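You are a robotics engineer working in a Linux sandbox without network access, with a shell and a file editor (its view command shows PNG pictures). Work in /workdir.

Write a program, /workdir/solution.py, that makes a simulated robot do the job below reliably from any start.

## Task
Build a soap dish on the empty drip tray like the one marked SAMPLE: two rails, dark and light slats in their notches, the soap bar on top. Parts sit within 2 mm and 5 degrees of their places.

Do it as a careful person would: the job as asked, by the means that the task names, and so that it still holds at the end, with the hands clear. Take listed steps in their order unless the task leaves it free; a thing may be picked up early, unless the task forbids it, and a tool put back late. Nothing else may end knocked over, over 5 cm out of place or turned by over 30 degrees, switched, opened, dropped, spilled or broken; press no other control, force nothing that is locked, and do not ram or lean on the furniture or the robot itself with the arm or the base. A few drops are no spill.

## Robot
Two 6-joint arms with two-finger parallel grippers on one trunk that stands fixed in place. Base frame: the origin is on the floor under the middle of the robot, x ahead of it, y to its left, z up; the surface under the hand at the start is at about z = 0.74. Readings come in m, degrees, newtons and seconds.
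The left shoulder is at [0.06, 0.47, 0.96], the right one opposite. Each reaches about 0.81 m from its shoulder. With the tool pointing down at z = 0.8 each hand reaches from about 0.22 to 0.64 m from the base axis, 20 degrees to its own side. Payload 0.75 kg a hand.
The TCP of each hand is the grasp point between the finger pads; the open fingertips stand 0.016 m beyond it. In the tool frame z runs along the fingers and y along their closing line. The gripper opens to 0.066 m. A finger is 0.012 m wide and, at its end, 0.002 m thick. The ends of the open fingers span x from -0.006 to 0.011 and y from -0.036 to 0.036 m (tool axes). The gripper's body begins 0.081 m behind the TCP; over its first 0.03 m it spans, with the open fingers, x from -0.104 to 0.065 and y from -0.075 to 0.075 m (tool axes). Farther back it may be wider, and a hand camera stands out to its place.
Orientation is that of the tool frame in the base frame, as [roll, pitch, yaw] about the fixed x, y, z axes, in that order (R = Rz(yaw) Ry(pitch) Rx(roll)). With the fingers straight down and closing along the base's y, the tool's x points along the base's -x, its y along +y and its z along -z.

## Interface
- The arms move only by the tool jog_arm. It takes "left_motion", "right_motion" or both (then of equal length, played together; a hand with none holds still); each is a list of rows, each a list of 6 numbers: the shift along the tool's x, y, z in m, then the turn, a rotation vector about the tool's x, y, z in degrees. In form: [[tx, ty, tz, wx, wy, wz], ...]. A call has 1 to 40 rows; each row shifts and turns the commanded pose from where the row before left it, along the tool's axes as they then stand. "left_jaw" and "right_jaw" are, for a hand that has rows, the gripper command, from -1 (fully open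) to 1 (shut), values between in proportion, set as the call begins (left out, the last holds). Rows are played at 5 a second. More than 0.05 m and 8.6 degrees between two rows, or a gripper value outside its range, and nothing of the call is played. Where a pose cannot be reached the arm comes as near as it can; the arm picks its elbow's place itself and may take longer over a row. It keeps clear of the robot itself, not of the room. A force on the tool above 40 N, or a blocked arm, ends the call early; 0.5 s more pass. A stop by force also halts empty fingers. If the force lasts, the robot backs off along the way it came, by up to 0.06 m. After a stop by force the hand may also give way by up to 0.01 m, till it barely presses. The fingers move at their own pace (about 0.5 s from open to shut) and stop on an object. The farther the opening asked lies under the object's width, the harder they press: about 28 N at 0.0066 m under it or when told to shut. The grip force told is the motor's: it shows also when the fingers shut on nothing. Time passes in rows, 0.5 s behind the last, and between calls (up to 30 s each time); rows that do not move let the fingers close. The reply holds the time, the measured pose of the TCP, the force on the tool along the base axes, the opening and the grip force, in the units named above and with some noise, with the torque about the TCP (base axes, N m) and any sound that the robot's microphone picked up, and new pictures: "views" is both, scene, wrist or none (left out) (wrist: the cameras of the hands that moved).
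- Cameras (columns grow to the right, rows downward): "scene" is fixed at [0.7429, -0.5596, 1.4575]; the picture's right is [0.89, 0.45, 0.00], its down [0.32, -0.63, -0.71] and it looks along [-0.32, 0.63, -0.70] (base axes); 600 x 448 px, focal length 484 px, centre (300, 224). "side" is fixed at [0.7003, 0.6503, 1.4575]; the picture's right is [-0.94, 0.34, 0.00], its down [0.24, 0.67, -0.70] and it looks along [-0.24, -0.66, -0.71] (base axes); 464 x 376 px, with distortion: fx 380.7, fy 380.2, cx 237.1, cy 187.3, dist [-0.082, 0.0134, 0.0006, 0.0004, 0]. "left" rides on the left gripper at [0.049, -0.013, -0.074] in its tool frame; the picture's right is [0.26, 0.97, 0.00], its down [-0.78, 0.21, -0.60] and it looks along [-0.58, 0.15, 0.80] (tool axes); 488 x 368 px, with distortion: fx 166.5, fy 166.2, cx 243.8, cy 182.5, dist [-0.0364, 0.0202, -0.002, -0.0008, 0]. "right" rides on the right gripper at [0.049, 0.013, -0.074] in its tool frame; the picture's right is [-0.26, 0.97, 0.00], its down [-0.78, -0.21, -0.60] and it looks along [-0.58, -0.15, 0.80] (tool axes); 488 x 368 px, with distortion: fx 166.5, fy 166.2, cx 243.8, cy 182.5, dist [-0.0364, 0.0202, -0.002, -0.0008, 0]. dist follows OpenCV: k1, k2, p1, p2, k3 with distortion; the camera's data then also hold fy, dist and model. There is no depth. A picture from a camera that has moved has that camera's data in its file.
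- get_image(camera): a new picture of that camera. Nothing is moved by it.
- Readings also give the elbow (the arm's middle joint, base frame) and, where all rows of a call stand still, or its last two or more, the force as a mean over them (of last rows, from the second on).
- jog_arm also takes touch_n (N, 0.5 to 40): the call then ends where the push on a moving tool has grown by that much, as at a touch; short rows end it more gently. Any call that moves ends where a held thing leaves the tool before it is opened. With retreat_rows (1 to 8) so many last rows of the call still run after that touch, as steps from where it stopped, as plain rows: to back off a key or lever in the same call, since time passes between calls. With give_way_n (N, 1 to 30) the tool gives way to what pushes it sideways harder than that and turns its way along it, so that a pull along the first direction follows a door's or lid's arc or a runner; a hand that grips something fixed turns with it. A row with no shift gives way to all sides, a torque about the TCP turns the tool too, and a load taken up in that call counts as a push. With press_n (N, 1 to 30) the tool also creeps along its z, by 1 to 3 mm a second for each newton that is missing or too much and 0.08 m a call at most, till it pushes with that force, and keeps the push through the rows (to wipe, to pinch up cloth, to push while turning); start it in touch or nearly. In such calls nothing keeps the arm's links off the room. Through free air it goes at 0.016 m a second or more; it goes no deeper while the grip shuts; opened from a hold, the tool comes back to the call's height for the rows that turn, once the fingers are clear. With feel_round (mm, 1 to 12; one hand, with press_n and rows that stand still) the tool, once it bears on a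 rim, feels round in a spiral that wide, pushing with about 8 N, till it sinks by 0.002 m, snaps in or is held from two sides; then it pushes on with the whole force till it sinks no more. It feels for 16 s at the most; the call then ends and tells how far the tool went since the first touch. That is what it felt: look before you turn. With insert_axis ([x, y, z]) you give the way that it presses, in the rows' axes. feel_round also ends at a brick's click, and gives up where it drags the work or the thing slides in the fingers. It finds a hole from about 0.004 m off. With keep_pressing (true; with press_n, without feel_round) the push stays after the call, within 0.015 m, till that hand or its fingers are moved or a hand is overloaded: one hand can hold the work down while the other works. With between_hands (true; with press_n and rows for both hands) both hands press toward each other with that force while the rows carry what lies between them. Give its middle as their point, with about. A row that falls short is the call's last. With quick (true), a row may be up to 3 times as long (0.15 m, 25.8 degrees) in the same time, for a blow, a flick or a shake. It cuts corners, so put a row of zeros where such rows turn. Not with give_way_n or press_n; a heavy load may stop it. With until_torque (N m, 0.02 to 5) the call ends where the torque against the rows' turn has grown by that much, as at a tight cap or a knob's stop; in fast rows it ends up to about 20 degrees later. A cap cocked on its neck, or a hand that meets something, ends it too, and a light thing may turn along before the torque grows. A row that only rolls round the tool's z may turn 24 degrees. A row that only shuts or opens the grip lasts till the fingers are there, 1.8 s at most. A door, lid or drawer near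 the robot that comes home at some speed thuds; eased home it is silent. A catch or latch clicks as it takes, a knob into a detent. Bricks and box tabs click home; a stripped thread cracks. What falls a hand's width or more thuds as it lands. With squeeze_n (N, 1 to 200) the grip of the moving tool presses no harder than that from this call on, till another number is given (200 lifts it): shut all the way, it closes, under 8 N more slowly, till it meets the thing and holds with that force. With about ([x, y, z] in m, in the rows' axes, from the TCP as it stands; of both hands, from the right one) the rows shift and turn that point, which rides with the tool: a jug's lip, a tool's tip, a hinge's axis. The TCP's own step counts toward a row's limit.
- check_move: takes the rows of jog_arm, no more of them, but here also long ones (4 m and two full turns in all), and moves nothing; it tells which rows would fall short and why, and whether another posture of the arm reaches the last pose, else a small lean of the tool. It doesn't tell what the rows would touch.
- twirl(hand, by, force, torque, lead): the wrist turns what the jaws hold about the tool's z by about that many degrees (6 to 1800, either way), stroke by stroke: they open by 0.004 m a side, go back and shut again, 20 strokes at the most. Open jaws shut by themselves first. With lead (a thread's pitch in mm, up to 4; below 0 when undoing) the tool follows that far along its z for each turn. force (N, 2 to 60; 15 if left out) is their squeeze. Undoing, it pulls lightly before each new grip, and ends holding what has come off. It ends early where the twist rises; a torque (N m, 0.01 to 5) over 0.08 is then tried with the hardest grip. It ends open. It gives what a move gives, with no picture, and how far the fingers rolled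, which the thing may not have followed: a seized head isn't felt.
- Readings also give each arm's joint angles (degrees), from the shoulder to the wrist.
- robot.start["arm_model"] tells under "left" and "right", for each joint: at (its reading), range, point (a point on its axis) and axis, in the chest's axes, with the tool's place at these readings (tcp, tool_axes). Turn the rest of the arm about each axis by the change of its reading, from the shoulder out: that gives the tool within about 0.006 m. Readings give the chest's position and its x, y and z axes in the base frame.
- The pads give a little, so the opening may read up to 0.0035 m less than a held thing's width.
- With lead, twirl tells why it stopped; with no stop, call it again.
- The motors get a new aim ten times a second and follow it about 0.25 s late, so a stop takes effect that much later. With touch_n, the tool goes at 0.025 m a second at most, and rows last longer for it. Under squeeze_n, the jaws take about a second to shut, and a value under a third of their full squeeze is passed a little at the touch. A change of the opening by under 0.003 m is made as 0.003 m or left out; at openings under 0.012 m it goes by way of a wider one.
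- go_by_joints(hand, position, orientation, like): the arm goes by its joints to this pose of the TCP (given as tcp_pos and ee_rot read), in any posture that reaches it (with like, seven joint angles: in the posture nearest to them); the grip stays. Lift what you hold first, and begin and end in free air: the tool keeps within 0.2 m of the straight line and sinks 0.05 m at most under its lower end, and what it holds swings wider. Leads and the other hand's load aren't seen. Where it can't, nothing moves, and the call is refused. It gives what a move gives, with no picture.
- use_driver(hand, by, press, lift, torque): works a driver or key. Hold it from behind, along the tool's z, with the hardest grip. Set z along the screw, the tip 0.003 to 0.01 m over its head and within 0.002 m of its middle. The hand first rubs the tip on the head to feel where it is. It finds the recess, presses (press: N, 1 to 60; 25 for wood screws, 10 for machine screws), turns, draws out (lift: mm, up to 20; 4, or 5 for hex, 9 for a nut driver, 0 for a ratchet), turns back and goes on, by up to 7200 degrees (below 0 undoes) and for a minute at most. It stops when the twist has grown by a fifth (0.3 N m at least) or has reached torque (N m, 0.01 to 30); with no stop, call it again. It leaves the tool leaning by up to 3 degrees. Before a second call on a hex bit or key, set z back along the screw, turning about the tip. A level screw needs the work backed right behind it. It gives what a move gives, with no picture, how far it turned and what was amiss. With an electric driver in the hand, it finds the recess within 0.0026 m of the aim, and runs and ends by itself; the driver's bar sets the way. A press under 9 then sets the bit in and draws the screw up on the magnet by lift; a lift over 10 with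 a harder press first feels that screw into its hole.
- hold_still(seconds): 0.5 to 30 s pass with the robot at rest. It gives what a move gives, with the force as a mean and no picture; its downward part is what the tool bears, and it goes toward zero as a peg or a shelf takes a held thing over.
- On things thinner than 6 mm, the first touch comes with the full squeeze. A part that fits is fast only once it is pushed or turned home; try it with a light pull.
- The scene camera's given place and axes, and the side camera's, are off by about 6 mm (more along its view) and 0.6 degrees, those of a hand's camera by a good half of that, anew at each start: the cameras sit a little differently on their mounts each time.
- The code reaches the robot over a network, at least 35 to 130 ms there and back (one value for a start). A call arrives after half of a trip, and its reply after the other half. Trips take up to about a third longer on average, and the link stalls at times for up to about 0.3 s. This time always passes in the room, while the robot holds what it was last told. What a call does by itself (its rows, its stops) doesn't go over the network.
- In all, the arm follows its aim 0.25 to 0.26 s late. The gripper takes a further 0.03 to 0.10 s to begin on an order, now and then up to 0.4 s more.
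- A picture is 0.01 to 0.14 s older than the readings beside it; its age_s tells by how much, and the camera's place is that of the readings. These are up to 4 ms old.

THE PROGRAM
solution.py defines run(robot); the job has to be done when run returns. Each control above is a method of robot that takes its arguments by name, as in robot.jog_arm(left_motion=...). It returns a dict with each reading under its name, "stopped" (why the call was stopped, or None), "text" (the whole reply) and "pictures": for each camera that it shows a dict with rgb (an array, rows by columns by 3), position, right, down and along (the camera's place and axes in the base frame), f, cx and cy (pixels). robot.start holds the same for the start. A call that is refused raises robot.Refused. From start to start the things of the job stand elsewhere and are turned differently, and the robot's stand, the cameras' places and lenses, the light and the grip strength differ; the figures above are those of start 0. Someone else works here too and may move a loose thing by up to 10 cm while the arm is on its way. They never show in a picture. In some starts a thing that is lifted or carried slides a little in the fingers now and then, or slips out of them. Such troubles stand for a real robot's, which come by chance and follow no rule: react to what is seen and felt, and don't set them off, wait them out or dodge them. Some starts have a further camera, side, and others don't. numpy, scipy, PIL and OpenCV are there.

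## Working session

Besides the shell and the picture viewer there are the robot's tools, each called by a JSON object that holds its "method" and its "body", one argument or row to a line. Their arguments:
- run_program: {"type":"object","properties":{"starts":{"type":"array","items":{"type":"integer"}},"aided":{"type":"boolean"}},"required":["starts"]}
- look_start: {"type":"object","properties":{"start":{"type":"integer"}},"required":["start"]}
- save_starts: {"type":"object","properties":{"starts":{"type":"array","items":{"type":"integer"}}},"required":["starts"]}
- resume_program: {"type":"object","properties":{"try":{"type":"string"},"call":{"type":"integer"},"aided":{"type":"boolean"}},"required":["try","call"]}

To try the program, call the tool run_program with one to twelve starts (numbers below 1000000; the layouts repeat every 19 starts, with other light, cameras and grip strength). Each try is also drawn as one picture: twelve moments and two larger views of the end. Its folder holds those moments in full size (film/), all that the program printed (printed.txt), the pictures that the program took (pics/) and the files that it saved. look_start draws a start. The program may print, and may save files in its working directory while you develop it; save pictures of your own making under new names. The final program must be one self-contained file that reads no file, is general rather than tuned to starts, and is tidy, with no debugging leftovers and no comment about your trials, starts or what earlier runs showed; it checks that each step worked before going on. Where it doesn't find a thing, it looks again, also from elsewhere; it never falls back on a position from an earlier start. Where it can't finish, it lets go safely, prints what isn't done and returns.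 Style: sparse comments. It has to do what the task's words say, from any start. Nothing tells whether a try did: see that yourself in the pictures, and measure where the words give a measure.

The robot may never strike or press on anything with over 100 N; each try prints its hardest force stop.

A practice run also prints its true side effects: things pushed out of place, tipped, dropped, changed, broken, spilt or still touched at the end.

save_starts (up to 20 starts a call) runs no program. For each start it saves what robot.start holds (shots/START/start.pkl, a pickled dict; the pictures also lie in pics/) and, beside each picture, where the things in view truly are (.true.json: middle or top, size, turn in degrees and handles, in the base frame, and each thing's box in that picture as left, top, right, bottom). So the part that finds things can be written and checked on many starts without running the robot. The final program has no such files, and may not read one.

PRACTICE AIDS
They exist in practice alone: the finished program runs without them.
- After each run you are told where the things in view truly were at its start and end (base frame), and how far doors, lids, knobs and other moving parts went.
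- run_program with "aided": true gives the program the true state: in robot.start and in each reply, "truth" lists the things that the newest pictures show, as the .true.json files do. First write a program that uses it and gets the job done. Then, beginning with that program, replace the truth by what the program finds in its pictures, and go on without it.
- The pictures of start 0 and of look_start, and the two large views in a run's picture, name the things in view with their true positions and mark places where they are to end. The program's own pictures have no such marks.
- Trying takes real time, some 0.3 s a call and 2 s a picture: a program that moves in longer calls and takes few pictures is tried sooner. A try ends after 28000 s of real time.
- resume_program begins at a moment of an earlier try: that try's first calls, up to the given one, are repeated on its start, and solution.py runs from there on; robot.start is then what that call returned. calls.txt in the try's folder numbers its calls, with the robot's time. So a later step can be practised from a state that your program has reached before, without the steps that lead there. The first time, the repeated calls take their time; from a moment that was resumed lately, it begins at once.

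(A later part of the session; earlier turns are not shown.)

```bash
cd /workdir && cat src/e_find.py src/f_world.py src/g_plan.py
```

```text
# ---------------------------------------------------------------- finding things

CELL = 3 * MM
GRID = np.stack(np.meshgrid(np.arange(0.2, 0.98, CELL), np.arange(-0.48, 0.46, CELL), indexing="ij"), -1)
SAMPLE_BLOCK = 32 * MM
KINDS = {RAIL: ["rail"], SLAT: ["dark", "light"], SOAP: ["soap"]}
TONE_WIDTH = {"rail": (0.2, 0.028, 0.055), "dark": (0.22, 0.04, 0.07), "light": (0.17, 0.04, 0.08), "soap": (0.4, 0.12, 0.08)}
FLAT = spread(2, 1.5, 0.02, 0.02, 0.02, 1.5)
CAMERA_DOUBT = spread(0.4, 0.4, 1.5, 0.3, 0.3, 0.2)
Sighting = namedtuple("Sighting", "merit kind pose")


def outline(half_x, half_y, z, count=8):
    """Points round a level rectangle."""
    u = np.arange(count) * 2 / count - 1
    ring = np.concatenate([np.c_[u, -np.ones(count)], np.c_[np.ones(count), u]])
    return np.c_[np.vstack([ring, -ring]) * [half_x, half_y], np.full(4 * count, z)]


def lattice(half, counts):
    return np.array(list(product(*(np.linspace(-h, h, n) for h, n in zip(half, counts)))))


def from_above(view, image, height):
    uv = view.project(np.dstack([GRID, np.full(GRID.shape[:2], TABLE + height)]))
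    return (image[view.index(uv)] * view.shows(uv)).astype(np.float32)


def peaks(top, half, rim, count):
    """Level poses at which a map of the table fills a rectangle, and not the rim (from, to) round it."""
    span = np.arange(-36, 37) * CELL
    x, y = np.meshgrid(span, span, indexing="ij")
    yaws, maps = np.arange(0, 180, 7.5) * DEG, []
    for yaw in yaws:
        out = np.maximum(abs(x * np.cos(yaw) + y * np.sin(yaw)) - half[0], abs(y * np.cos(yaw) - x * np.sin(yaw)) - half[1])
        inner, outer = out <= 0, (out > rim[0]) & (out < rim[1])
        maps.append(cv2.filter2D(top, -1, inner / inner.sum() - outer / outer.sum()))
    best, which = np.max(maps, 0), np.argmax(maps, 0)
    cells = np.argwhere((best >= cv2.dilate(best, np.ones((11, 11)))) & (best > 0.2))
    cells = sorted(map(tuple, cells), key=lambda cell: -best[cell])[:count]
    return [on_table(*GRID[cell], yaws[which[cell]]) for cell in cells]


def fit_tray(view, guess, sigma, seated=(), others=(), pivot=np.eye(4)):
    """The tray's pose, by its colour and then by edges; seated parts are given in its frame."""
    model, teal, rng = [*EMPTY_TRAY, *seated], view.teal ** 3, np.random.default_rng(0)
    own, rest = (rng.permutation(points[in_sight(view, apply(guess, points), [*placed(model, guess), *others])])[:400]
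                 for points in (TRAY.skin, np.vstack([apply(at, SHAPES[kind].skin) for kind, at in model[1:]])))
    rough = climb(lambda poses, _: 2 * (view.cover(teal, own, poses) - view.cover(teal, rest, poses)), guess, sigma, pivot, 1500)
    return align(view, model, rough, np.minimum(2 * sigma, spread(5, 5, 5, 3, 3, 3)), others, reach=7)


def find_tray(view):
    """The empty tray's pose on the table, as a fit."""
    fits = [fit_tray(view, raised(pose, TRAY.half[2]), spread(6, 6, 0.02, 0.02, 0.02, 4))
            for pose in peaks(from_above(view, view.teal, 2 * TRAY.half[2]), TRAY.half, (18 * MM, 30 * MM), 3)]
    return max(fits, key=lambda fit: fit.agree, default=None)


def tone_miss(view, kind, pose, others=()):
    """How far the uppermost face is off the tone of that kind, in widths."""
    shape = SHAPES[kind]
    up = shape.outward @ pose[2, :3] > 0.6
    points = apply(pose, np.where(shape.outward == 0, shape.skin * (0.9, 0.6, 0.6), shape.skin)[up])
    points = points[in_sight(view, points, [Body(kind, pose), *others])]
    if len(points) < 5:
        return 9.0
    return np.linalg.norm((np.median(view.tone[view.index(view.project(points))], axis=0) - TONES[kind]) / TONE_WIDTH[kind])


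def fill_merit(view, shape, pose, thing):
    """Judges poses near this one by a filled outline with bare table round it."""
    eye = apply(inv(pose), view.pose[:3, 3])
    pixel = np.linalg.norm(eye) / view.f[0]
    around = np.vstack([outline(*(shape.half[:2] + k * pixel + MM), z * (shape.half[2] + k * pixel + MM), 12)
                        for k, z in product((1.5, 3), (-1, 1))])
    t = (np.array([-shape.half - pixel, shape.half + pixel]) - eye) / (around - eye + 1e-12)[:, None]
    around = around[t.min(1).max(1) > t.max(1).min(1)]
    inside, ends = lattice(shape.half - 0.7 * pixel, (12, 2, 3)), around[abs(around[:, 0]) > shape.half[0]]
    return lambda poses: (view.cover(thing, inside, poses) - 0.7 * view.cover(thing, around, poses)
                          - 0.3 * view.cover(thing, ends, poses))


def level_axes(pose):
    return frame(pose[:3, :3].T @ rot("z", heading(pose)))


def sight(view, kinds, guess, sigma, others=(), close=FLAT, tries=600):
    """Settles a rough pose on the part that the view shows there; sigma counts along the table."""
    shape, pivot = SHAPES[kinds[0]], level_axes(guess)
    thing = view.soapy if shape is SOAP else view.wooden
    fill, edges = fill_merit(view, shape, guess, thing), visible(view, alone(kinds[0]), guess, others)
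    pose = climb(lambda poses, blur: fill(poses) + edge_merit(view, edges, poses, min(blur, 1.5)), guess, sigma, pivot, tries)
    kind = min(kinds, key=lambda kind: tone_miss(view, kind, pose, others))
    fit = align(view, alone(kind), pose, close, others, pivot, reach=3)
    filled, off = fill_merit(view, shape, fit.pose, thing)(fit.pose[None])[0], tone_miss(view, kind, fit.pose, others)
    FEAT[:] = [fit.agree, filled, off]
    return Sighting(fit.agree + 0.7 * filled - 0.5 * max(off - 1.3, 0), kind, fit.pose)


FEAT = []


def locate(view, kind, guess, sigma, others=(), tries=1200):
    """Fits a part near a guess by its edges alone; sigma counts along the table."""
    pivot, edges = level_axes(guess), visible(view, alone(kind), guess, others)
    rough = climb(lambda poses, blur: edge_merit(view, edges, poses, blur), guess, sigma, pivot, tries)
    fits = [align(view, alone(kind), start, sigma, others, pivot, guess, reach) for start, reach in ((guess, 10), (rough, 4))]
    return max(fits, key=lambda fit: fit.agree)


def fit_views(views, kind, guess, sigma, others=(), tries=0):
    """Fits a part in several views together, after a search of so many tries; sigma counts along the table."""
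    pivot, model = level_axes(guess), alone(kind)
    if tries:
        edges = [visible(view, model, guess, others) for view in views]
        guess = climb(lambda poses, blur: np.mean([edge_merit(v, e, poses, blur) for v, e in zip(views, edges)], axis=0),
                      guess, sigma, pivot, tries)
    fits = [align(view, model, guess, np.minimum(sigma, spread(2, 2, 2, 4, 2, 2)), others, pivot, reach=4) for view in views]
    weights = [np.linalg.inv(np.linalg.inv(fit.information + np.eye(6)) + np.diag(CAMERA_DOUBT ** 2)) for fit in fits]
    pull = sum(weight @ log(inv(guess @ pivot) @ fit.pose @ pivot) for weight, fit in zip(weights, fits))
    step = np.linalg.solve(sum(weights) + np.diag(sigma ** -2.0), pull)
    return Fit(guess @ pivot @ exp(step) @ inv(pivot), np.mean([fit.agree for fit in fits]), sum(weights))


def lying(shape, x, y, yaw, quarters=0):
    """A part on the table, rolled over by so many quarter turns."""
    return on_table(x, y, yaw, shape.half[2 - quarters % 2]) @ turn("x", quarters * np.pi / 2)


def find_parts(view, region, postures=(0,)):
    """All that looks like a rail, a slat or a soap bar on that region of the table."""
    found = []
    for shapes, thing, half, rim, count in (((RAIL, SLAT), view.wooden, (0.04, 0.005), (0.013, 0.025), 16),
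                                            ((SOAP,), view.soapy, SOAP.half, (0.012, 0.024), 2)):
        for rough, shape, quarters in product(peaks(from_above(view, thing, 0.012) * region, half, rim, count), shapes, postures):
            if not (shape is SOAP and quarters):
                sigma = spread(16 if shape is RAIL else 7, 4, 0.02, 0.02, 0.02, 6)
                found.append(sight(view, KINDS[shape], lying(shape, *rough[:2, 3], heading(rough), quarters), sigma))
                FOUND.append((*found[-1], *FEAT))
    return found


FOUND = []


def find_sample(view):
    """The sample's tray, found by the soap bar that lies high on it."""
    top, found = stages(["dark"] * 5)[2][0].pose, []
    height = SAMPLE_BLOCK + TRAY.half[2] + top[2, 3]
    for rough in peaks(from_above(view, view.soapy, height), SOAP.half, (0.012, 0.024), 3):
        merit, _, pose = sight(view, ["soap"], raised(rough, height), spread(5, 5, 0.02, 0.02, 0.02, 8))
        tray = pose @ inv(top)
        rim = view.cover(view.teal, outline(*(TRAY.half[:2] - 5 * MM), TRAY.half[2]), tray[None])[0]
        found += [Sighting(merit + 2 * rim, "sample", tray)] if rim > 0.15 else []
    return max(found, key=lambda s: s.merit, default=None)


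def slat_tones(view, sample):
    """For each of the sample's slats, the brightness of the ends that show beside the soap."""
    _, slats, soap = stages(["dark"] * 5)
    ends = list(product(np.array([-40, -36, -32, 32, 36, 40]) * MM, (-2 * MM, 0, 2 * MM), [SLAT.half[2]]))
    spots = [apply(sample @ seat.pose, ends) for seat in slats]
    return [list(view.tone[view.index(view.project(p[in_sight(view, p, placed(soap, sample))]))][:, 0]) for p in spots]


def find_bottles(view):
    """Upright poses of the tall brown bottles that stand near the work."""
    brown = view.likeness((-1.1, 0.29, 0.13), (0.3, 0.09, 0.2))
    column = cv2.blur(np.mean([from_above(view, brown, z) for z in np.arange(5, 70, 10) * MM], axis=0), (11, 11))
    cells = np.argwhere((column >= cv2.dilate(column, np.ones((31, 31)))) & (column > 0.42))
    return [Sighting(column[i, j], "bottle", on_table(*GRID[i, j], 0, 0.05)) for i, j in cells]


# ---------------------------------------------------------------- what is known of the table

TABLE_TOP = Box(np.array([1.0, 1.0, 0.1]), shift(z=TABLE - 0.1))
SAMPLE_BOXES = [Box(np.array([85, 60, 38]) * MM, shift(z=-2 * MM)), Box(SOAP.half, stages([])[2][0].pose)]
BOTTLE = np.array([25, 25, 50]) * MM
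# The merits of a sighting that rule a part out, that do for a part which is missing, and that do by themselves.
GONE, LIKELY, CERTAIN = 0.1, 0.85, 1.3


class Part:
    def __init__(self, merit, kind, pose):
        self.merit, self.kind, self.shape, self.pose = merit, kind, SHAPES[kind], pose
        self.seat, self.moves = None, 0

    @property
    def on_table(self):
        return abs(apply(self.pose, self.shape.corners)[:, 2].min() - TABLE) < 1 * MM and abs(self.pose[2, :3]).max() > 0.999

    @property
    def spare(self):
        """How much wider than the part the fingers open round it."""
        return 16 * MM if self.on_table else 10 * MM

    @property
    def box(self):
        return Box(self.shape.half, self.pose)


def apart(a, b):
    return np.linalg.norm(a[:2, 3] - b[:2, 3])


def overlap(a, b):
    return clearance(lattice(a.shape.half * (0.7, 0.5, 0.5), (20, 3, 2)), [a.pose], [b.box]) < 8 * MM


class World:
    def __init__(self, hands):
        self.hands = hands
        self.tray = self.sample = None
        self.parts, self.bottles = [], []
        self.tones = [[] for _ in range(5)]

    @property
    def seated(self):
        return [part.seat for part in self.parts if part.seat]

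    @property
    def loose(self):
        return [part for part in self.parts if not part.seat]

    @property
    def pattern(self):
        tones = [np.median(values) for values in self.tones]
        return ["dark" if tone < (min(tones) + max(tones)) / 2 else "light" for tone in tones]

    def open_seats(self):
        """The empty places of the first stage that has any."""
        for seats in stages(self.pattern):
            empty = [seat for seat in seats if not any(np.allclose(seat.pose, other.pose) for other in self.seated)]
            if empty:
                return empty
        return []

    def needed(self):
        return Counter(seat.kind for seats in stages(self.pattern) for seat in seats)

    def missing(self):
        return self.needed() - Counter(part.kind for part in self.parts)

    def forget(self, part):
        self.parts = [other for other in self.parts if other is not part]

    def fixtures(self):
        boxes = [Box(SHAPES[kind].half, pose) for kind, pose in placed(EMPTY_TRAY, self.tray)]
        boxes += [Box(half, self.sample.pose @ at) for half, at in SAMPLE_BOXES] if self.sample else []
        return boxes + [Box(BOTTLE, bottle.pose) for bottle in self.bottles]

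    def boxes(self, without=None):
        """All that the hands keep clear of; the table beyond the bottles counts as taken."""
        drift = shift(*np.mean([hand.error[6:9] for hand in self.hands], axis=0))
        beyond = [Box(np.array([0.05, 0.1, 0.05]), shift(y=0.11 * np.sign(b.pose[1, 3])) @ b.pose) for b in self.bottles]
        return [*(Box(half, drift @ pose) for half, pose in STAND), *self.fixtures(), *beyond,
                *(part.box for part in self.parts if part is not without)]

    def around(self, part):
        """The bodies that may hide the part or lie behind it."""
        bodies = placed(EMPTY_TRAY, self.tray) + [Body(p.kind, p.pose) for p in self.parts if p is not part]
        return [body for body in bodies if apart(body.pose, part.pose) < 0.16]

    def note_surroundings(self, view):
        sample = find_sample(view)
        if sample and sample.merit > 1.6 and apart(sample.pose, self.tray) > 0.1:
            pose = nearer_end(sample.pose, self.tray)
            self.tones = [old + new for old, new in zip(self.tones, slat_tones(view, pose))]
            self.sample = self.sample or sample._replace(pose=pose)
        for bottle in find_bottles(view):
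            if all(apart(bottle.pose, other.pose) > 0.04 for other in self.bottles):
                self.bottles.append(bottle)

    def note_parts(self, view, postures=(0,)):
        """Brings the loose parts up to date; of two sightings at one spot the clearer one stays."""
        for half, pose in self.fixtures():
            view.block(apply(inv(view.pose) @ pose, lattice(half, (2, 2, 2))), 1)
        for part in self.loose:
            if apart(part.pose, view.pose) < 0.25 and view.shows(view.project(apply(part.pose, part.shape.skin))).mean() > 0.9:
                if sight(view, [part.kind], part.pose, spread(4, 4, 0.02, 0.02, 0.02, 2), self.around(part), tries=200).merit < GONE:
                    self.forget(part)
        region = (np.linalg.norm(GRID - view.pose[:2, 3], axis=2) < 0.33) & (GRID[..., 0] > 0.22)
        for part in (Part(*sighting) for sighting in find_parts(view, region, postures)):
            rivals = [other for other in self.loose if overlap(part, other)]
            if part.merit > max([LIKELY, *(other.merit for other in rivals)]):
                part.moves = max([0, *(other.moves for other in rivals)])
                self.parts = [other for other in self.parts if other not in rivals] + [part]

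    def weed(self):
        """Drops the doubtful sightings of kinds of which there are enough."""
        for part in sorted(self.loose, key=lambda part: part.merit):
            if part.merit < CERTAIN and sum(other.kind == part.kind for other in self.parts) > self.needed()[part.kind]:
                self.forget(part)


# ---------------------------------------------------------------- choosing the next move

DEPTH = {RAIL: 6.5 * MM, SLAT: 7 * MM, SOAP: 11 * MM}
# Where along a part the fingers may hold it to set it in, with what each place costs.
HOLDS = {RAIL: {-10.5 * MM: 0, -36.5 * MM: 2.5}, SLAT: {2 * MM: 0, -5 * MM: 0.8, -12 * MM: 2.5}, SOAP: {0 * MM: 0, -12 * MM: 1}}
LEANS = np.array([42, 38, 33, 27]) * DEG
PICK_ROLLS = np.array([0, 5, -5, 10, -10, 15, 20, 24, 28, 32, 36]) * DEG

Setting = namedtuple("Setting", "cost hand along lean goal roll seat")
Move = namedtuple("Move", "cost hand part start hold goal roll seat")


def opening_for(shape, spare):
    return min(2 * shape.half[1] + spare, OPEN)


def inward(hand, pose):
    """The sign of the roll that tips a part's top toward the hand's shoulder."""
    return -np.sign(apply(inv(pose), shoulder(hand.side))[1])


def within_reach(hand, pose):
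    away = (pose[:3, 3] - shoulder(hand.side)) * [1, 1, 0]
    return all(reachable(hand.joints(shift(*step) @ pose)) for step in (unit(away) * 4 * MM, (0, 0, 0.04)))


def room(world, tool, part):
    """What is left between the opened hand and everything but the part, on its way down to this pose."""
    poses, boxes = (tool, raised(tool, 12 * MM), raised(tool, 30 * MM)), world.boxes(part)
    return min(clearance(both_fingers(FINGER, opening_for(part.shape, part.spare)), poses, boxes),
               clearance(PALM, poses, [TABLE_TOP, *boxes]) - 6 * MM)


def best_pick(world, hand, part, pose, along, lean):
    """The cost, the part's pose seen from the better end, and the grasp; None if there is none."""
    found = []
    for start in ends(levelled(pose)):
        for roll in PICK_ROLLS * inward(hand, start):
            hold = grasp(part.shape, along, DEPTH[part.shape], lean, roll)
            if within_reach(hand, start @ hold):
                left = room(world, start @ hold, part)
                if left > (3 * MM if part.on_table else 0):
                    found.append(((roll / (11 * DEG)) ** 2 + max(8 - left / MM, 0) * 0.4, start, hold))
                    break
    return min(found, key=lambda f: f[0], default=None)


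def all_settings(world, seats, shape):
    """All the ways to hold a part over these seats, each with the least roll that brings it within reach."""
    boxes = [box for box in world.boxes() if apart(box.pose, world.tray) > 0.07]
    points = hand_points(opening_for(shape, 10 * MM))
    for hand, seat, (along, penalty), lean in product(world.hands, seats, HOLDS[shape].items(), LEANS):
        hold = grasp(shape, along, DEPTH[shape], lean)
        for roll, goal in product(np.arange(0.1 if shape is SOAP else 10, 24, 1.5) * DEG, ends(world.tray @ seat.pose)):
            tool = goal @ tipped(shape, roll * inward(hand, goal)) @ hold
            if within_reach(hand, tool) and clearance(points, [tool], boxes) > 4 * MM:
                cost = max(roll / DEG - 10, 0) * 0.5 + penalty + 3 * abs(lean - 38 * DEG)
                yield Setting(cost, hand, along, lean, goal, roll * inward(hand, goal), seat)
                break


def direct_moves(world, settings, part, pose):
    picks = {}
    for cost, hand, along, lean, goal, roll, seat in settings:
        if seat.kind == part.kind:
            if (hand, along, lean) not in picks:
                picks[hand, along, lean] = best_pick(world, hand, part, pose, along, lean)
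            pick = picks[hand, along, lean]
            if pick:
                yield Move(cost + pick[0], hand, part, *pick[1:], goal, roll, seat)


def free_spots(world, part):
    spots = [on_table(x, y, yaw, part.shape.half[2]) for x in np.arange(0.3, 0.53, 0.032)
             for y in np.arange(-0.256, 0.26, 0.032) for yaw in np.array([-60, -30, 0, 30, 60]) * DEG]
    spots.sort(key=lambda spot: apart(spot, part.pose))
    points, boxes = cloud(part.shape.corners / MM, 12), world.boxes(part)
    return [spot for spot in spots if clearance(points, [spot], boxes) > 25 * MM]


def staging_move(world, settings, part):
    """Takes a part to a spot on the table from where one of the best settings can take it on."""
    settings = sorted((s for s in settings if s.seat.kind == part.kind), key=lambda s: s.cost)[:4]
    picks, end = [], part.shape.half[0] - 12 * MM
    for hand, along, lean in product(world.hands, (0, -end / 2, -end), (15 * DEG, *LEANS)):
        pick = best_pick(world, hand, part, part.pose, along, lean)
        if pick:
            picks.append((pick[0] + 2 * abs(lean - 33 * DEG) - 10 * along, hand, *pick[1:], along, lean))
    spots = free_spots(world, part) if picks and settings else []
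    for slack, (cost, hand, start, hold, along, lean) in product((1, 4), sorted(picks, key=lambda p: p[0])[:4]):
        level = grasp(part.shape, along, DEPTH[part.shape], lean)
        for goal in (goal for spot in spots for goal in ends(spot)):
            if within_reach(hand, goal @ level) and room(world, goal @ level, part) > 8 * MM:
                for move in direct_moves(world, settings, part, goal):
                    if move.cost < settings[0].cost + slack:
                        return Move(cost + move.cost + 2.5 + 3 * part.moves, hand, part, start, hold, goal, 0.0, None)
    return None


def choose(world, seats, busy):
    parts = [part for part in world.loose if any(part.kind == seat.kind for seat in seats)]
    if not parts:
        raise Trouble(f"no {seats[0].kind} part is in sight")
    settings = list(all_settings(world, seats, parts[0].shape))
    moves = [move for part in parts for move in direct_moves(world, settings, part, part.pose)]
    if min((m.cost for m in moves), default=99) > min((s.cost for s in settings), default=0) + 2.5:
        moves += filter(None, (staging_move(world, settings, part) for part in parts))
    if not moves:
        raise Trouble(f"no {seats[0].kind} part can be reached")
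    return min(moves, key=lambda move: move.cost + 0.3 * (move.hand is not busy))


def viewpoint(world, hand, target, bearing=0.0, spin=0.0, distance=0.115, lean=30 * DEG):
    """A pose from which the hand's camera has the target in the clear half of its picture."""
    points, boxes = hand_points(OPEN), [TABLE_TOP, *world.boxes()]
    for aside, further, more in product(np.array([0, 20, -20]) * DEG, (0, 0.04, 0.09), np.array([0, 6, -6, 12, -15, 18, -25]) * DEG):
        way = np.arctan2(*(target - shoulder(hand.side))[1::-1]) + (bearing + aside) * hand.side
        pose = shift(*target) @ facing(way, lean + more) @ turn("z", spin * hand.side) @ shift(-0.022, 0, -distance - further)
        q = hand.joints(pose)
        if reachable(q) and q[1] < 62 * DEG and clearance(points, [pose], boxes) > 20 * MM:
            return pose
    raise Trouble(f"the {hand.name} hand has no place to look from")
```

```bash
cd /workdir && cat src/h_job.py dev/tr.py dev/x4.py dev/dg.sh dev/build.sh; cat /tmp/ed.py
```

```text
# ---------------------------------------------------------------- the job

LOOSE = spread(5, 5, 5, 4, 4, 4)
ON_TABLE = spread(1e3, 1e3, 0.5, 0.5, 0.3, 1e3)
IN_FINGERS = spread(2.5, 0.5, 2, 0.7, 4, 0.7)
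RESTING = spread(2, 2, 0.3, 0.3, 0.3, 2)
SNUG = spread(1, 1, 1.5, 1.5, 1.5, 0.7)
ASKEW = spread(2, 2, 2.5, 10, 3, 1.5)
# How far (mm) the lower edge of a tipped part has to stand off its place for the part to be midway in the gap.
MIDWAY = {RAIL: 0.5, SLAT: 1.2, SOAP: 0.0}
# Ways to slide a part over its place: mm along it, mm across it, degrees round it.
STROKES = [[(0, -4, 0), (0, -1, 0)], [(3, -1, 0)], [(-3, -1, 0)], [(0, 3, 0), (0, -4, 0), (0, -1, 0)], [(4.5, -1, 0)], [(-4.5, -1, 0)],
           [(0, 0, 2), (0, 0, -2), (0, 0, 0)]]
# Spots to look at, from the tray: ahead, toward the hand's side, and the bearing to look from.
SWEEP = [(0.09, 0.16, 15), (-0.02, 0.16, 20), (-0.13, 0.16, 20), (-0.24, 0.14, 25)]


def in_place(shape, off):
    if shape is SOAP:
        return np.hypot(*off[:2]) < 1.2 * MM and abs(off[2]) < 2 * MM and abs(off[3:]).max() < 3 * DEG
    return bool((abs(off) < spread(2.5, 2.5, 2.3, 9, 2.2, 3)).all())


class Job:
    def __init__(self, robot):
        self.robot = robot
        self.hands = [Hand(robot, name) for name in SIDE]
        self.world = World(self.hands)
        self.busy = None

    # ------------------------------------------------------------ moving

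    def travel(self, hand, goal, opening=None, load=None):
        if self.busy not in (None, hand):
            self.park(self.busy)
        self.busy = hand
        points = hand_points(max(hand.gap, opening or 0))
        if load:
            points = np.concatenate([points, apply(inv(hand.hold), cloud(load.shape.corners / MM, 12))])
        hand.follow(route(hand, goal, points, [TABLE_TOP, *self.world.boxes(load)]), opening, rest=2)

    def park(self, hand):
        self.travel(hand, shift(0.29, 0.4 * hand.side, 0.98) @ facing(np.pi, 0))
        self.busy = None

    def look_at(self, hand, target, *how):
        self.travel(hand, viewpoint(self.world, hand, target, *how), OPEN)
        return hand.look()

    # ------------------------------------------------------------ looking

    def survey(self):
        world = self.world
        views = [View(picture) for name, picture in self.robot.start["pictures"].items() if name not in SIDE]
        fits = [find_tray(view) for view in views]
        found = [(fit.pose, view) for fit, view in zip(fits, views) if fit and fit.agree > 0.6]
        if not found:
            raise Trouble("the empty tray is not in sight")
        world.tray = found[0][0]
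        for pose, view in found:
            view.pose = world.tray @ inv(nearer_end(pose, world.tray)) @ view.pose
            world.note_surroundings(view)
        trace("world")
        self.park(self.hands[1])
        for hand in self.hands:
            self.calibrate(hand)
            self.sweep(hand)

    def sweep(self, hand):
        for ahead, aside, bearing in SWEEP:
            spot = np.r_[self.world.tray[:2, 3] + [ahead, aside * hand.side], TABLE]
            view = self.look_at(hand, spot, bearing * DEG, 0, 0.19, 44 * DEG)
            trace("sweep", hand, view)
            self.world.note_surroundings(view)
            self.world.note_parts(view)
        trace("world")

    def see_tray(self, hand, view, rough=None):
        """Corrects the arm's readings by the tray and what sits on it."""
        world = self.world
        others = [Body(part.kind, part.pose) for part in world.loose]
        if rough is None:
            fit = align(view, EMPTY_TRAY + world.seated, world.tray, spread(2, 2, 2, 0.7, 0.7, 0.7), others)
        else:
            fit = fit_tray(view, world.tray, rough, world.seated, others, inv(world.tray) @ view.pose)
        trace("see", hand, view)
        if fit.agree > 0.65:
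            hand.learn(view, fit, world.tray, spread(0.2, 0.2, 0.2, 0.12, 0.12, 0.12))
        trace("tray", hand, view, fit)
        return fit.agree > 0.65

    def calibrate(self, hand):
        good = 0
        for bearing, spin in ((-15, 0), (-45, 35), (40, -15), (-25, 30), (20, 20), (0, -20)):
            try:
                view = self.look_at(hand, self.world.tray[:3, 3], bearing * DEG, spin * DEG, 0.13)
            except Trouble:
                continue
            if not good:
                view.blocked[:] = 0
                hand.mount, agree = find_mount(view, hand.mount, hand.gap)
                trace("mount", hand, agree, hand.gap, hand.mount[:3, 3] / MM)
                hand.place(view)
            good += self.see_tray(hand, view, spread(6, 6, 4, 2, 2, 2) if good else spread(12, 12, 6, 3.5, 3.5, 3.5))
            if good == 3:
                break

    def see_part(self, hand, part, sigma):
        """Measures a part from just above; one that lies on the table also tells the hand its height and tilt."""
        view, flat = hand.look(), part.on_table
        if not flat:
            self.see_tray(hand, view)
        others = self.world.around(part)
        fit = locate(view, part.kind, part.pose, sigma if flat else ASKEW, others)
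        trace("held", hand, view, fit, part)
        if fit.agree < 0.4:
            raise Trouble(f"the {part.kind} part is not where it was seen")
        part.pose = fit.pose
        if flat:
            fit = align(view, alone(part.kind), fit.pose, LOOSE, others, reach=2)
            pose = hand.learn(view, fit, on_table(*fit.pose[:2, 3], heading(fit.pose), part.shape.half[2]), ON_TABLE)
            part.pose = on_table(*pose[:2, 3], heading(pose), part.shape.half[2])

    def see_held(self, hand, part, tray=False):
        """Measures how the part sits in the fingers; they fix all but its slide and its pitch."""
        view = hand.look()
        part.pose = hand.pose @ inv(hand.hold)
        if tray:
            self.see_tray(hand, view)
        tip = apply(hand.hold, TIP)
        guess = hand.pose @ inv(grasp(part.shape, tip[0], part.shape.half[2] - tip[2], np.arctan2(hand.hold[0, 2], -hand.hold[2, 2])))
        fit = align(view, alone(part.kind), guess, IN_FINGERS, self.world.around(part), shift(*tip), reach=8)
        trace("held", hand, view, fit, part)
        if fit.agree < 0.45:
            raise Trouble(f"the {part.kind} part is not seen in the fingers")
        part.pose, hand.hold = fit.pose, inv(fit.pose) @ hand.pose

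    # ------------------------------------------------------------ handling

    def pick(self, move):
        hand, part, hold = move.hand, move.part, move.hold
        part.pose = nearer_end(part.pose, move.start)
        part.moves += 1
        self.travel(hand, raised(move.start @ hold, 40 * MM), opening_for(part.shape, part.spare))
        self.see_part(hand, part, spread(7, 4, 2, 0.7, 0.7, 3))
        hand.settle(raised(levelled(part.pose) @ hold, 15 * MM), (3, 2, 3), step=8 * MM)
        self.see_part(hand, part, spread(2, 2, 1.5, 0.5, 0.5, 1))
        hand.settle(levelled(part.pose) @ hold, (1.8, 1.8, 1.2))
        trace("down", hand, part.pose @ hold)
        hand.grip(0)
        trace("shut", hand, part.pose @ hold)
        hand.hold = inv(levelled(part.pose)) @ hand.pose
        if abs(hand.gap + 1 * MM - 2 * part.shape.half[1]) > 3 * MM:
            raise Trouble(f"the fingers missed the {part.kind} part")
        hand.go(raised(hand.pose, 30 * MM), step=10 * MM)
        self.see_held(hand, part)

    def release(self, hand, part):
        hand.ease()
        trace("probe", hand, "eased", part)
        hand.grip(opening_for(part.shape, 12 * MM))
        trace("probe", hand, "opened", part)
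        hand.hold = None
        hand.go(raised(hand.pose, 12 * MM), raised(hand.pose, 35 * MM), step=8 * MM)

    def put_down(self, move):
        hand, part = move.hand, move.part
        self.travel(hand, raised(move.goal, 25 * MM) @ hand.hold, load=part)
        self.see_held(hand, part)
        hand.settle(raised(move.goal, 6 * MM) @ hand.hold, (4, 4, 2), step=8 * MM)
        hand.go(raised(move.goal, -2.5 * MM) @ hand.hold)
        part.pose = on_table(*(hand.pose @ inv(hand.hold))[:2, 3], heading(move.goal), part.shape.half[2])
        self.release(hand, part)

    def offset(self, move, x, y, z, yaw=0.0):
        """The tool's pose with the part that far (mm, degrees) from its place; y leads away from the lower edge."""
        sign = np.sign(move.roll)
        return (move.goal @ shift(x * MM, (y + MIDWAY[move.part.shape]) * MM * sign, z * MM) @ turn("z", yaw * DEG * sign)
                @ tipped(move.part.shape, move.roll) @ move.hand.hold)

    def offset_now(self, move):
        tip = [apply(inv(move.goal) @ tool, TIP) for tool in (move.hand.pose, self.offset(move, 0, 0, 0))]
        return (tip[0] - tip[1]) / MM * [1, np.sign(move.roll), 1]

    def hover(self, move, x, y, z):
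        hand, part = move.hand, move.part
        self.travel(hand, self.offset(move, x, y, z + 18), load=part)
        self.see_held(hand, part, tray=True)
        hand.settle(self.offset(move, x, y, z + 3), (2.5, 2.5, 2.5), step=6 * MM)
        self.see_held(hand, part, tray=True)
        hand.settle(self.offset(move, x, y, z), (2, 1.5, 2))

    def slide_home(self, move):
        """The part's lower edge is set down in the gap; pressed lightly, it slides to and fro till it drops."""
        hand = move.hand
        hand.go(self.offset(move, 0, 3, 5), step=2 * MM)
        trace("step", hand, self, move)
        x, y, z = self.offset_now(move)
        for count, stroke in enumerate(STROKES):
            hand.go(*(self.offset(move, x, y, z - 4, yaw) for x, y, yaw in [(x, y, 0), *stroke]), step=1.5 * MM)
            trace("step", hand, self, move)
            x, y, z = self.offset_now(move)
            if z < (5.5 if move.part.shape is RAIL and count >= 2 else 2.3) and abs(y) < 5:
                hand.go(self.offset(move, x, y + 0.8, z - 2))
                trace("step", hand, self, move)
                return True
        return False

    def work_in(self, move):
        hand = move.hand
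        for _ in range(3):
            self.hover(move, 0, 3, 13)
            try:
                if self.slide_home(move):
                    return
            except Trouble as trouble:
                trace("stopped", hand, trouble)
                if not hand.holds(move.part.shape):
                    raise
            hand.go(raised(hand.pose, 20 * MM))
        raise Trouble(f"the {move.part.kind} part does not go into its place")

    def set_soap(self, move):
        hand = move.hand
        self.hover(move, 0, 0, 5)
        for _ in range(4):
            hand.settle(self.offset(move, 0, 0, 2), (0.6, 0.6, 1.5), tries=8)
            trace("step", hand, self, move)
            hand.go(self.offset(move, 0, 0, -2), step=1.5 * MM)
            self.see_held(hand, move.part, tray=True)
            trace("step", hand, self, move)
            x, y, z = self.offset_now(move)
            if np.hypot(x, y) < 0.9 and z < 1.2:
                return

    def tray_views(self, hand, bearings):
        for bearing in bearings:
            view = self.look_at(hand, raised(self.world.tray, 10 * MM)[:3, 3], bearing * DEG, 0, 0.085)
            self.see_tray(hand, view)
            yield view

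    def check_seat(self, views, part):
        """A part that the views show out of its place counts as loose again."""
        place, others = part.pose, self.world.around(part)
        fit = fit_views(views, part.kind, place, RESTING if part.shape is SOAP else SNUG, others)
        trace("seat", self.busy, views[-1], fit, part)
        if fit.agree < 0.8:
            rivals = [fit_views(views, part.kind, raised(place, 2 * MM) @ turn("x", roll * DEG), ASKEW, others, 900) for roll in (-22, 0, 22)]
            fit = max([fit._replace(agree=fit.agree + 0.12), *rivals], key=lambda fit: fit.agree)
            trace("seat", self.busy, views[-1], fit, part)
        if fit.agree < 0.4 or not in_place(part.shape, log(inv(place) @ fit.pose)):
            part.pose, part.seat = fit.pose, None
            print("UNSEATED", part.kind)

    def inspect(self, hand):
        views = list(self.tray_views(hand, (-40, 35)))
        for part in [part for part in self.world.parts if part.seat]:
            self.check_seat(views, part)

    def carry_out(self, move):
        hand, part = move.hand, move.part
        trace("move", hand, move)
        self.pick(move)
        if not move.seat:
            return self.put_down(move)
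        (self.set_soap if part.shape is SOAP else self.work_in)(move)
        self.release(hand, part)
        part.pose, part.seat = move.goal, move.seat
        self.inspect(hand)

    def recover(self, move):
        hand, part = move.hand, move.part
        hand.grip(opening_for(part.shape, 16 * MM))
        hand.hold = None
        spot = hand.pose
        hand.go(raised(hand.pose, 30 * MM), step=10 * MM)
        self.world.forget(part)
        for bearing in (20, -35):
            view = self.look_at(hand, np.r_[spot[:2, 3], TABLE], bearing * DEG, 0, 0.17, 40 * DEG)
            trace("sweep", hand, view)
            self.world.note_parts(view)
        trace("world")

    def build(self):
        troubles = 0
        while self.world.open_seats() and troubles < 5 and max([0] + [p.moves for p in self.world.parts]) < 6:
            self.world.weed()
            for hand in self.hands:
                if self.world.missing():
                    self.sweep(hand)
                    self.world.weed()
            move = choose(self.world, self.world.open_seats(), self.busy)
            try:
                self.carry_out(move)
            except Trouble as trouble:
                print("TROUBLE", trouble)
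                troubles += 1
                self.recover(move)
            trace("state")


import pickle, time, sys
np.set_printoptions(precision=1, suppress=True, linewidth=170)
U = np.array([1e3] * 3 + [1 / DEG] * 3)
import builtins
LOG = open('log.txt', 'a') if 'robot_link' in sys.argv[0] or 'solution' in sys.argv[0] or not sys.argv[0].startswith('dev/') else sys.stdout
def print(*a, **k):
    builtins.print(*a, file=LOG, flush=True)
MOVED = [None]; COUNT = [0]; JOB = []; CALLS = [0]; LAST = [{}]; BEFORE = [None]; NOW = [0.0]; TRUTH = {}; PROBE = [False]
def snap(tag, view, items, **more):
    COUNT[0] += 1; job = JOB[0]; w = job.world
    d = dict(tag=tag, rgb=view.rgb, f=view.f, c=view.c, k=view.k, pose=view.pose, given=view.given, blocked=np.packbits(view.blocked),
             items=[tuple(i) for i in items], truth=LAST[0].get('truth'), call=CALLS[0], tray=w.tray, before=BEFORE[0], sample=w.sample and tuple(w.sample), bottles=[tuple(b) for b in w.bottles],
             parts=[(p.kind, p.pose, p.seat and p.seat.pose) for p in w.parts], hands=[(h.name, h.q, h.pose, h.mount, h.gap, h.hold, h.error, h.force) for h in job.hands], busy=job.busy and job.busy.name, **more)
    pickle.dump(d, open('v%03d.pkl' % COUNT[0], 'wb'))
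    return 'v%03d' % COUNT[0]
def watch(robot):
    class R:
        start = robot.start; Refused = robot.Refused
        def __getattr__(self, n):
            f = getattr(robot, n)
            def g(*a, **k):
                CALLS[0] += 1; LAST[0] = f(*a, **k); NOW[0] = LAST[0].get('t', NOW[0])
                if LAST[0].get('stopped'): print('  STOP', CALLS[0], LAST[0]['stopped'])
                if 'thud' in LAST[0].get('text', ''): print('  SOUND', CALLS[0], [l for l in LAST[0]['text'].split('\n') if 'thud' in l])
                note_truth(LAST[0]); return LAST[0]
            return g
    note_truth(robot.start)
    return R()
def note_truth(r):
    for t in r.get('truth') or []:
        if t['name'] == 'drip tray': TRUTH['tray'] = frame(rot('z', t['yaw'] * DEG), t['centre'])
def kind_name(n):
    return 'rail' if 'rail' in n else 'soap' if 'soap bar' in n else n.split()[0] if 'slat' in n else None
def true_miss(kind, pose):
    T = [t for t in LAST[0].get('truth') or [] if kind_name(t['name']) == kind]
    if not T or 'tray' not in TRUTH: return ''
    tr = min(ends(TRUTH['tray']), key=lambda e: abs(wrap(heading(e) - heading(JOB[0].world.tray))))
    pose = tr @ inv(JOB[0].world.tray) @ pose
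    t = min(T, key=lambda t: np.linalg.norm(t['centre'] - pose[:3, 3]))
    return 'TRUE %s %s tilt %s d %s %.1f' % ((np.array(t['centre']) - tr[:3, 3]) * 1000, t.get('yaw'), t.get('tilt'), (pose[:3, 3] - t['centre']) / MM, wrap(heading(pose) - t.get('yaw', 0) * DEG, np.pi) / DEG)
def true_offset(m):
    T = [t for t in LAST[0].get('truth') or [] if kind_name(t['name']) == m.part.kind]
    if not T or 'tray' not in TRUTH: return ''
    g = min(ends(TRUTH['tray']), key=lambda e: abs(wrap(heading(e) - heading(JOB[0].world.tray)))) @ inv(JOB[0].world.tray) @ m.goal
    t = min(T, key=lambda t: np.linalg.norm(t['centre'] - g[:3, 3]))
    return ' TRUE %s yaw %.0f tilt %s' % (apply(inv(g), t['centre']) / MM * [1, np.sign(m.roll), 1], wrap(t['yaw'] * DEG - heading(g), np.pi) / DEG, t.get('tilt'))
def trace(tag, hand=None, *a):
    w = JOB[0].world
    if tag == 'tray':
        view, fit = a
        print('  tray', hand.name, 'agree %.2f' % fit.agree, 'inn', log(inv(w.tray) @ fit.pose) * U, 'err', hand.error[:6] / DEG, hand.error[6:9] / MM, round(hand.error[9] / DEG, 2), snap(tag, view, [('tray', w.tray)]))
    elif tag in ('part', 'held'):
        view, fit, part = a
        h = inv(fit.pose) @ hand.pose
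        print('  ' + tag, part.kind, 'agree %.2f' % fit.agree if tag == 'held' else '%s merit %.2f %s' % (fit.kind, fit.merit, np.round(FEAT, 2).tolist()), 'change', log(inv(part.pose) @ fit.pose) * U, 'tip', apply(h, TIP) / MM, 'lean %.1f' % (np.arctan2(h[0, 2], -h[2, 2]) / DEG),
              snap(tag, view, [(part.kind, fit.pose)], part=w.parts.index(part)), true_miss(part.kind, fit.pose))
    elif tag == 'seat':
        view, fit, part = a
        if part.moves and (fit.agree < 0.8 or part is MOVED[0]): print('  seat', part.kind, 'agree %.2f' % fit.agree, log(inv(part.pose) @ fit.pose) * U, snap(tag, view, [(part.kind, fit.pose)], part=w.parts.index(part)) if part is MOVED[0] else '', true_miss(part.kind, fit.pose))
    elif tag == 'see':
        BEFORE[0] = a[0].pose
    elif tag == 'sweep':
        snap(tag, a[0], [])
    elif tag == 'probe':
        if not PROBE[0]: print('  ' + a[0], apply(inv(w.tray), hand.pose[:3, 3]) / MM, 'F', hand.force)
        else:
            r = JOB[0].robot.get_image(camera=hand.name); view = hand.place(View(r['pictures'][hand.name])); pose = hand.pose @ inv(hand.hold)
            print('  probe', a[0], apply(inv(w.tray), hand.pose[:3, 3]) / MM, 'F', hand.force, snap(a[0], view, [(a[1].kind, pose)], part=w.parts.index(a[1])), true_miss(a[1].kind, pose))
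    elif tag == 'world':
        print('WORLD t %.0f tray' % NOW[0], w.tray[:2, 3] / MM, '%.1f' % (heading(w.tray) / DEG), 'sample', w.sample and ('%.2f' % w.sample.merit, (w.sample.pose - w.tray)[:2, 3] / MM), [round(float(np.median(t)), 2) if t else None for t in w.tones], 'bottles', [((b.pose - w.tray)[:2, 3] / MM).round().tolist() for b in w.bottles])
        print('   ', ' | '.join('%s%s %.2f %s %d' % (p.kind, '*' if p.seat else '', p.merit, ((p.pose - w.tray)[:2, 3] / MM).round().astype(int), heading(p.pose) / DEG) for p in w.parts))
    elif tag in ('down', 'shut'):
        print('  ' + tag, 'miss', (hand.pose[:3, 3] - a[0][:3, 3]) / MM, 'F', hand.force, 'gap %.1f' % (hand.gap / MM))
    elif tag == 'lag':
        pass
    elif tag == 'step':
        m = a[1]; txt = ''
        if PROBE[0]:
            r = JOB[0].robot.get_image(camera=hand.name); view = hand.place(View(r['pictures'][hand.name])); txt = snap('step', view, [(m.part.kind, hand.pose @ inv(hand.hold))], part=w.parts.index(m.part), goal=m.goal, roll=m.roll) + true_offset(m)
        print('  step', a[0].offset_now(m), 'F', hand.force, txt)
    elif tag == 'move':
        m = a[0]; tip = apply(m.hold, TIP); MOVED[0] = m.part
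        print('MOVE call', CALLS[0], 't %.0f' % NOW[0], m.part.kind, (m.start - w.tray)[:2, 3] / MM, hand.name, 'cost %.1f' % m.cost, 'along %.0f' % (tip[0] / MM), 'lean %.0f' % (np.arcsin(m.hold[0, 2]) / DEG), 'pickroll %.0f' % (np.arcsin(m.hold[2, 1]) / DEG),
              'SEAT' if m.seat else 'STAGE', (m.goal - w.tray)[:2, 3] / MM, 'yaw %.0f' % (heading(m.goal) / DEG), 'roll %.1f' % (m.roll / DEG))
    elif tag == 'state':
        save_state(JOB[0], 'state%03d.pkl' % CALLS[0])
    else:
        print(tag, getattr(hand, 'name', hand), *a)
def plain(v):
    return ('__' + type(v).__name__, tuple(v)) if isinstance(v, (Body, Sighting)) else [plain(x) for x in v] if isinstance(v, list) else v
def rich(v):
    return globals()[v[0][2:]](*v[1]) if isinstance(v, tuple) and isinstance(v[0], str) and v[0][:2] == '__' else [rich(x) for x in v] if isinstance(v, list) else v
def save_state(job, fn):
    f = lambda o, skip: {k: plain(v) for k, v in o.__dict__.items() if k not in skip}
    pickle.dump(dict(job=f(job, ('robot', 'hands', 'world', 'busy')), world=f(job.world, ('hands', 'parts')), calls=CALLS[0], busy=job.busy and job.busy.name, truth=TRUTH,
                     parts=[f(p, ('shape',)) for p in job.world.parts], hands=[f(h, ('robot',)) for h in job.hands]), open(fn, 'wb'))
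def load_state(robot, fn):
    d = pickle.load(open(fn, 'rb')); CALLS[0] = d['calls']; TRUTH.update(d['truth'])
    def make(cls, fields, **more):
        o = cls.__new__(cls); o.__dict__.update({k: rich(v) for k, v in fields.items()}, **more); return o
    hands = [make(Hand, h, robot=robot) for h in d['hands']]
    world = make(World, d['world'], hands=hands, parts=[make(Part, p, shape=SHAPES[p['kind']]) for p in d['parts']])
    JOB.append(make(Job, d['job'], robot=robot, hands=hands, world=world, busy=next((h for h in hands if h.name == d['busy']), None)))
    return JOB[0]


def run(robot):
    robot = watch(robot); PROBE[0] = False
    job = Job(robot); JOB.append(job)
    try:
        job.survey()
        trace('state')
        job.build()
        job.busy and job.park(job.busy)
    except Exception as e:
        import traceback; print('GAVE UP', traceback.format_exc()); builtins.print(repr(e)[:100])
    builtins.print('seated', len(job.world.seated), 't', NOW[0])
#!/bin/bash
# digest: dg.sh run [pattern]
for r in /workdir/runs/$1_start*; do echo "== ${r##*/}"; grep -a "${2:-^MOVE\|STOP\|TROUBLE\|GAVE\|SOUND\|UNSEAT\|^stopped\|Error\|Trouble}" $r/log.txt | sed 's/change .*tip/tip/' | cut -c1-${3:-140}; done
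#!/bin/bash
cd /workdir; cat src/[a-z]_*.py "$@" > solution.py; python -c "import ast;ast.parse(open('solution.py').read())"
def sub(fn, old, new):
    fn='/workdir/src/'+fn; s=open(fn).read(); assert s.count(old)==1,(fn,old,s.count(old)); open(fn,'w').write(s.replace(old,new))
def cut(fn, a, b, new):
    fn='/workdir/src/'+fn; s=open(fn).read(); assert s.count(a)==1,(fn,a,s.count(a)); i=s.index(a); j=s.index(b,i+1) if b else len(s); open(fn,'w').write(s[:i]+new+s[j:])
```

View /workdir/start0/pics/000_scene.png

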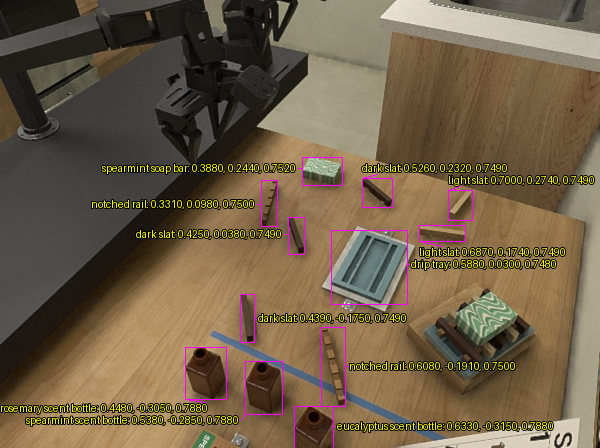

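```bash
cd /workdir && ls dev runs | head -120; cat dev/plan_test.py dev/t27.py dev/t26.py dev/vw.py; df -h . | tail -1
```

```text
dev:
an12.py
an3.py
an3b.py
ba.py
build.sh
cal1.pkl
cal1.py
cal1b.pkl
cal1b.py
cal2.py
cal3.pkl
cal3.py
cal4.py
common.py
dg.sh
e1.py
e2.py
e3.py
e4.py
e5.py
e6.py
e7.py
fing.pkl
fing.py
fing2.py
geo.py
geo2.py
geo3.py
k0.py
lib0.py
m0.png
m12.png
m18.png
m6.png
mk.py
mont.py
plan_test.py
plot.py
show.py
t1.py
t10.py
t11.py
t12.py
t13.py
t14.py
t15.py
t16.py
t17.py
t18.py
t19.py
t2.py
t20.py
t21.py
t22.py
t23.py
t24.py
t25.py
t26.py
t27.py
t3.py
t4.py
t5.py
t6.py
t7.py
t8.py
t9.py
tr.py
true_cams.pkl
vis0.py
vw.py
x1.py
x2.py
x3.py
x4.py
x5.py
x6.py
x7.py
z.png
z.py
z2.png

runs:
002_start0
003_start0
004_start0
005_start0
005_start1
005_start2
006_start0
007_start0
008_start0
009_start0
010_start0
011_start0
012_start0
013_start0
014_start0
015_start0
016_start0
017_start1
017_start2
018_start10
018_start11
018_start3
018_start4
018_start5
018_start6
018_start7
018_start8
018_start9
019_start1
019_start2
019_start3
019_start4
020_start1
020_start10
020_start3
020_start4
021_start1
exec(open('/workdir/dev/common.py').read())
exec(open('/workdir/dev/tr.py').read())
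def truth_of(s):
    th={}
    for c in ['scene','side','left','right']:
        try: t=json.load(open(f'/workdir/shots/{s}/pics/000_{c}.true.json'))
        except: continue
        for x in t['things']: th[(x['name'],tuple(x['centre']))]=x
    L=list(th.values())
    if not any(x['name']=='drip tray' for x in L): L.append(dict(name='drip tray',centre=[.638,.08,.748],yaw=-90))
    return L
class Fake: pass
if 'plan_test' in sys.argv[0]:
  for s in map(int,sys.argv[1:]) if len(sys.argv)>1 else range(19):
    r=Fake(); r.start=pickle.load(open(f'/workdir/shots/{s}/start.pkl','rb'))
    job=Job(r); from_truth(job,truth_of(s)); print('---',s,len(job.parts),len(job.clutter)); t0=time.time()
    def carry(m):
        trace('move',m.hand,m); m.part.pose=m.goal; m.part.seat=m.seat; m.part.moves+=1; job.busy=m.hand
    job.carry_out=carry; save_state=lambda *a:None
    try: job.build(['dark','light','dark','light','dark'])
    except Trouble as e: print('TROUBLE',e)
    print('time %.1f'%(time.time()-t0))
exec(open('/workdir/dev/plan_test.py').read().split("if 'plan_test'")[0])
job=load_state(Fake(),sys.argv[1]); w=job.world; trace('world')
seats=w.open_seats(); parts=[p for p in w.loose if p.kind==seats[0].kind]
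S=list(all_settings(w,seats,parts[0].shape))
for s in sorted(S,key=lambda s:s.cost)[:8]: print(s.hand.name,'%.1f'%s.cost,s.along/MM,round(s.lean/DEG),round(s.roll/DEG))
for p in parts:
  for hand,along,lean in product(w.hands,(0,-26*MM,-52*MM),(15*DEG,27*DEG,42*DEG)):
    b=best_pick(w,hand,p,p.pose,along,lean); print(hand.name,along/MM,round(lean/DEG),b and round(b[0],1),[(within_reach(hand,e@grasp(p.shape,along,DEPTH[p.shape],lean)),round(room(w,e@grasp(p.shape,along,DEPTH[p.shape],lean),p)/MM)) for e in ends(p.pose)])
  print(len(free_spots(w,p)))
exec(open('/workdir/dev/vw.py').read().split("if __name__")[0])
cv2.setNumThreads(1); R=[]
for run in sorted(glob.glob('runs/02[23]_start*')):
  V=[]
  for fn in sorted(glob.glob(run+'/v*.pkl'))[70:]:
    d=pickle.load(open(fn,'rb'))
    if d['tag']=='tray' and any(k=='soap' and s is not None for k,P,s in d['parts']): V.append(fn)
  if '022' in run: V=V[:2]
  for a,b in zip(V[::2],V[1::2]):
    (v1,_,d),(v2,_,d2)=loadview(a),loadview(b); T=d['tray']
    P=[P for k,P,s in d['parts'] if k=='soap'][0]; seated=[Body(k,s) for k,_,s in d['parts'] if s is not None]
    others=placed(EMPTY_TRAY+[s for s in seated if s.kind!='soap'],T)
    tr={};
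    for t in (d['truth'] or [])+(d2['truth'] or []): tr[(t['name'],tuple(t['centre']))]=t
    so=[t['centre'] for t in tr.values() if 'soap bar' in t['name'] and t['centre'][0]<.7]; ot=[t['centre'] for t in tr.values() if 'rail' in t['name']]; ty=[t['centre'] for t in tr.values() if 'drip' in t['name']]
    ref=np.mean([np.mean(ot,0)]*2*(len(ot)==2)+ty,0); true=(np.array(so[0])-ref)[:2]/MM
    f0=fit_views([v1,v2],'soap',P,RESTING,others); out=[f0.pose]
    for v in (v1,v2):
        f=align(v,EMPTY_TRAY+[s for s in seated if s.kind!='soap'],T,spread(2,2,2,.7,.7,.7),[Body('soap',f0.pose)]); v.pose=T@inv(f.pose)@v.pose
    out.append(fit_views([v1,v2],'soap',P,RESTING,others).pose)
    out.append(fit_views([v1,v2],'soap',P,spread(5,5,.3,.3,.3,2),others).pose)
    e=np.array([(o-T)[:2,3]/MM-true for o in out]); R.append(e); print(a[5:],true,len(ot),len(ty),e.ravel(),'z %.1f'%((out[2]-P)[2,3]/MM))
R=np.array(R); print(R.mean(0).ravel(),R.std(0).ravel())
# usage: vw.py run_dir n n n ... [-s scale] [-c cols] [-b x0,y0,x1,y1] [-r raw]
exec(open('/workdir/dev/common.py').read())
import argparse
def loadview(fn):
    d=pickle.load(open(fn,'rb'))
    v=View(dict(right=[1,0,0],down=[0,1,0],along=[0,0,1],position=[0,0,0],rgb=d['rgb'],f=d['f'][0],fy=d['f'][1],cx=d['c'][0],cy=d['c'][1],dist=d['k']))
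    v.pose=d['pose']; v.given=d['given']; v.blocked=np.unpackbits(d['blocked'])[:v.blocked.size].reshape(v.blocked.shape).copy()
    return v,[Body(*i) for i in d['items']],d
if __name__=='__main__' and 'vw.py' in sys.argv[0]:
    ap=argparse.ArgumentParser(); ap.add_argument('run'); ap.add_argument('n',nargs='+',type=int); ap.add_argument('-s',type=int,default=1); ap.add_argument('-c',type=int,default=3); ap.add_argument('-b'); ap.add_argument('-r',action='store_true')
    a=ap.parse_args(); ims=[]
    for n in a.n:
        v,items,d=loadview(f'{a.run}/v{n:03d}.pkl'); im=draw(v,[] if a.r else items,a.s,a.b and list(map(int,a.b.split(',')))).copy()
        cv2.putText(im,f'{n} {d["tag"]}',(4,14),0,.5,(255,255,255)); ims.append(im)
    montage(ims,min(a.c,len(ims)))
/dev/vda        252G  3.4G   78G   5% /
```

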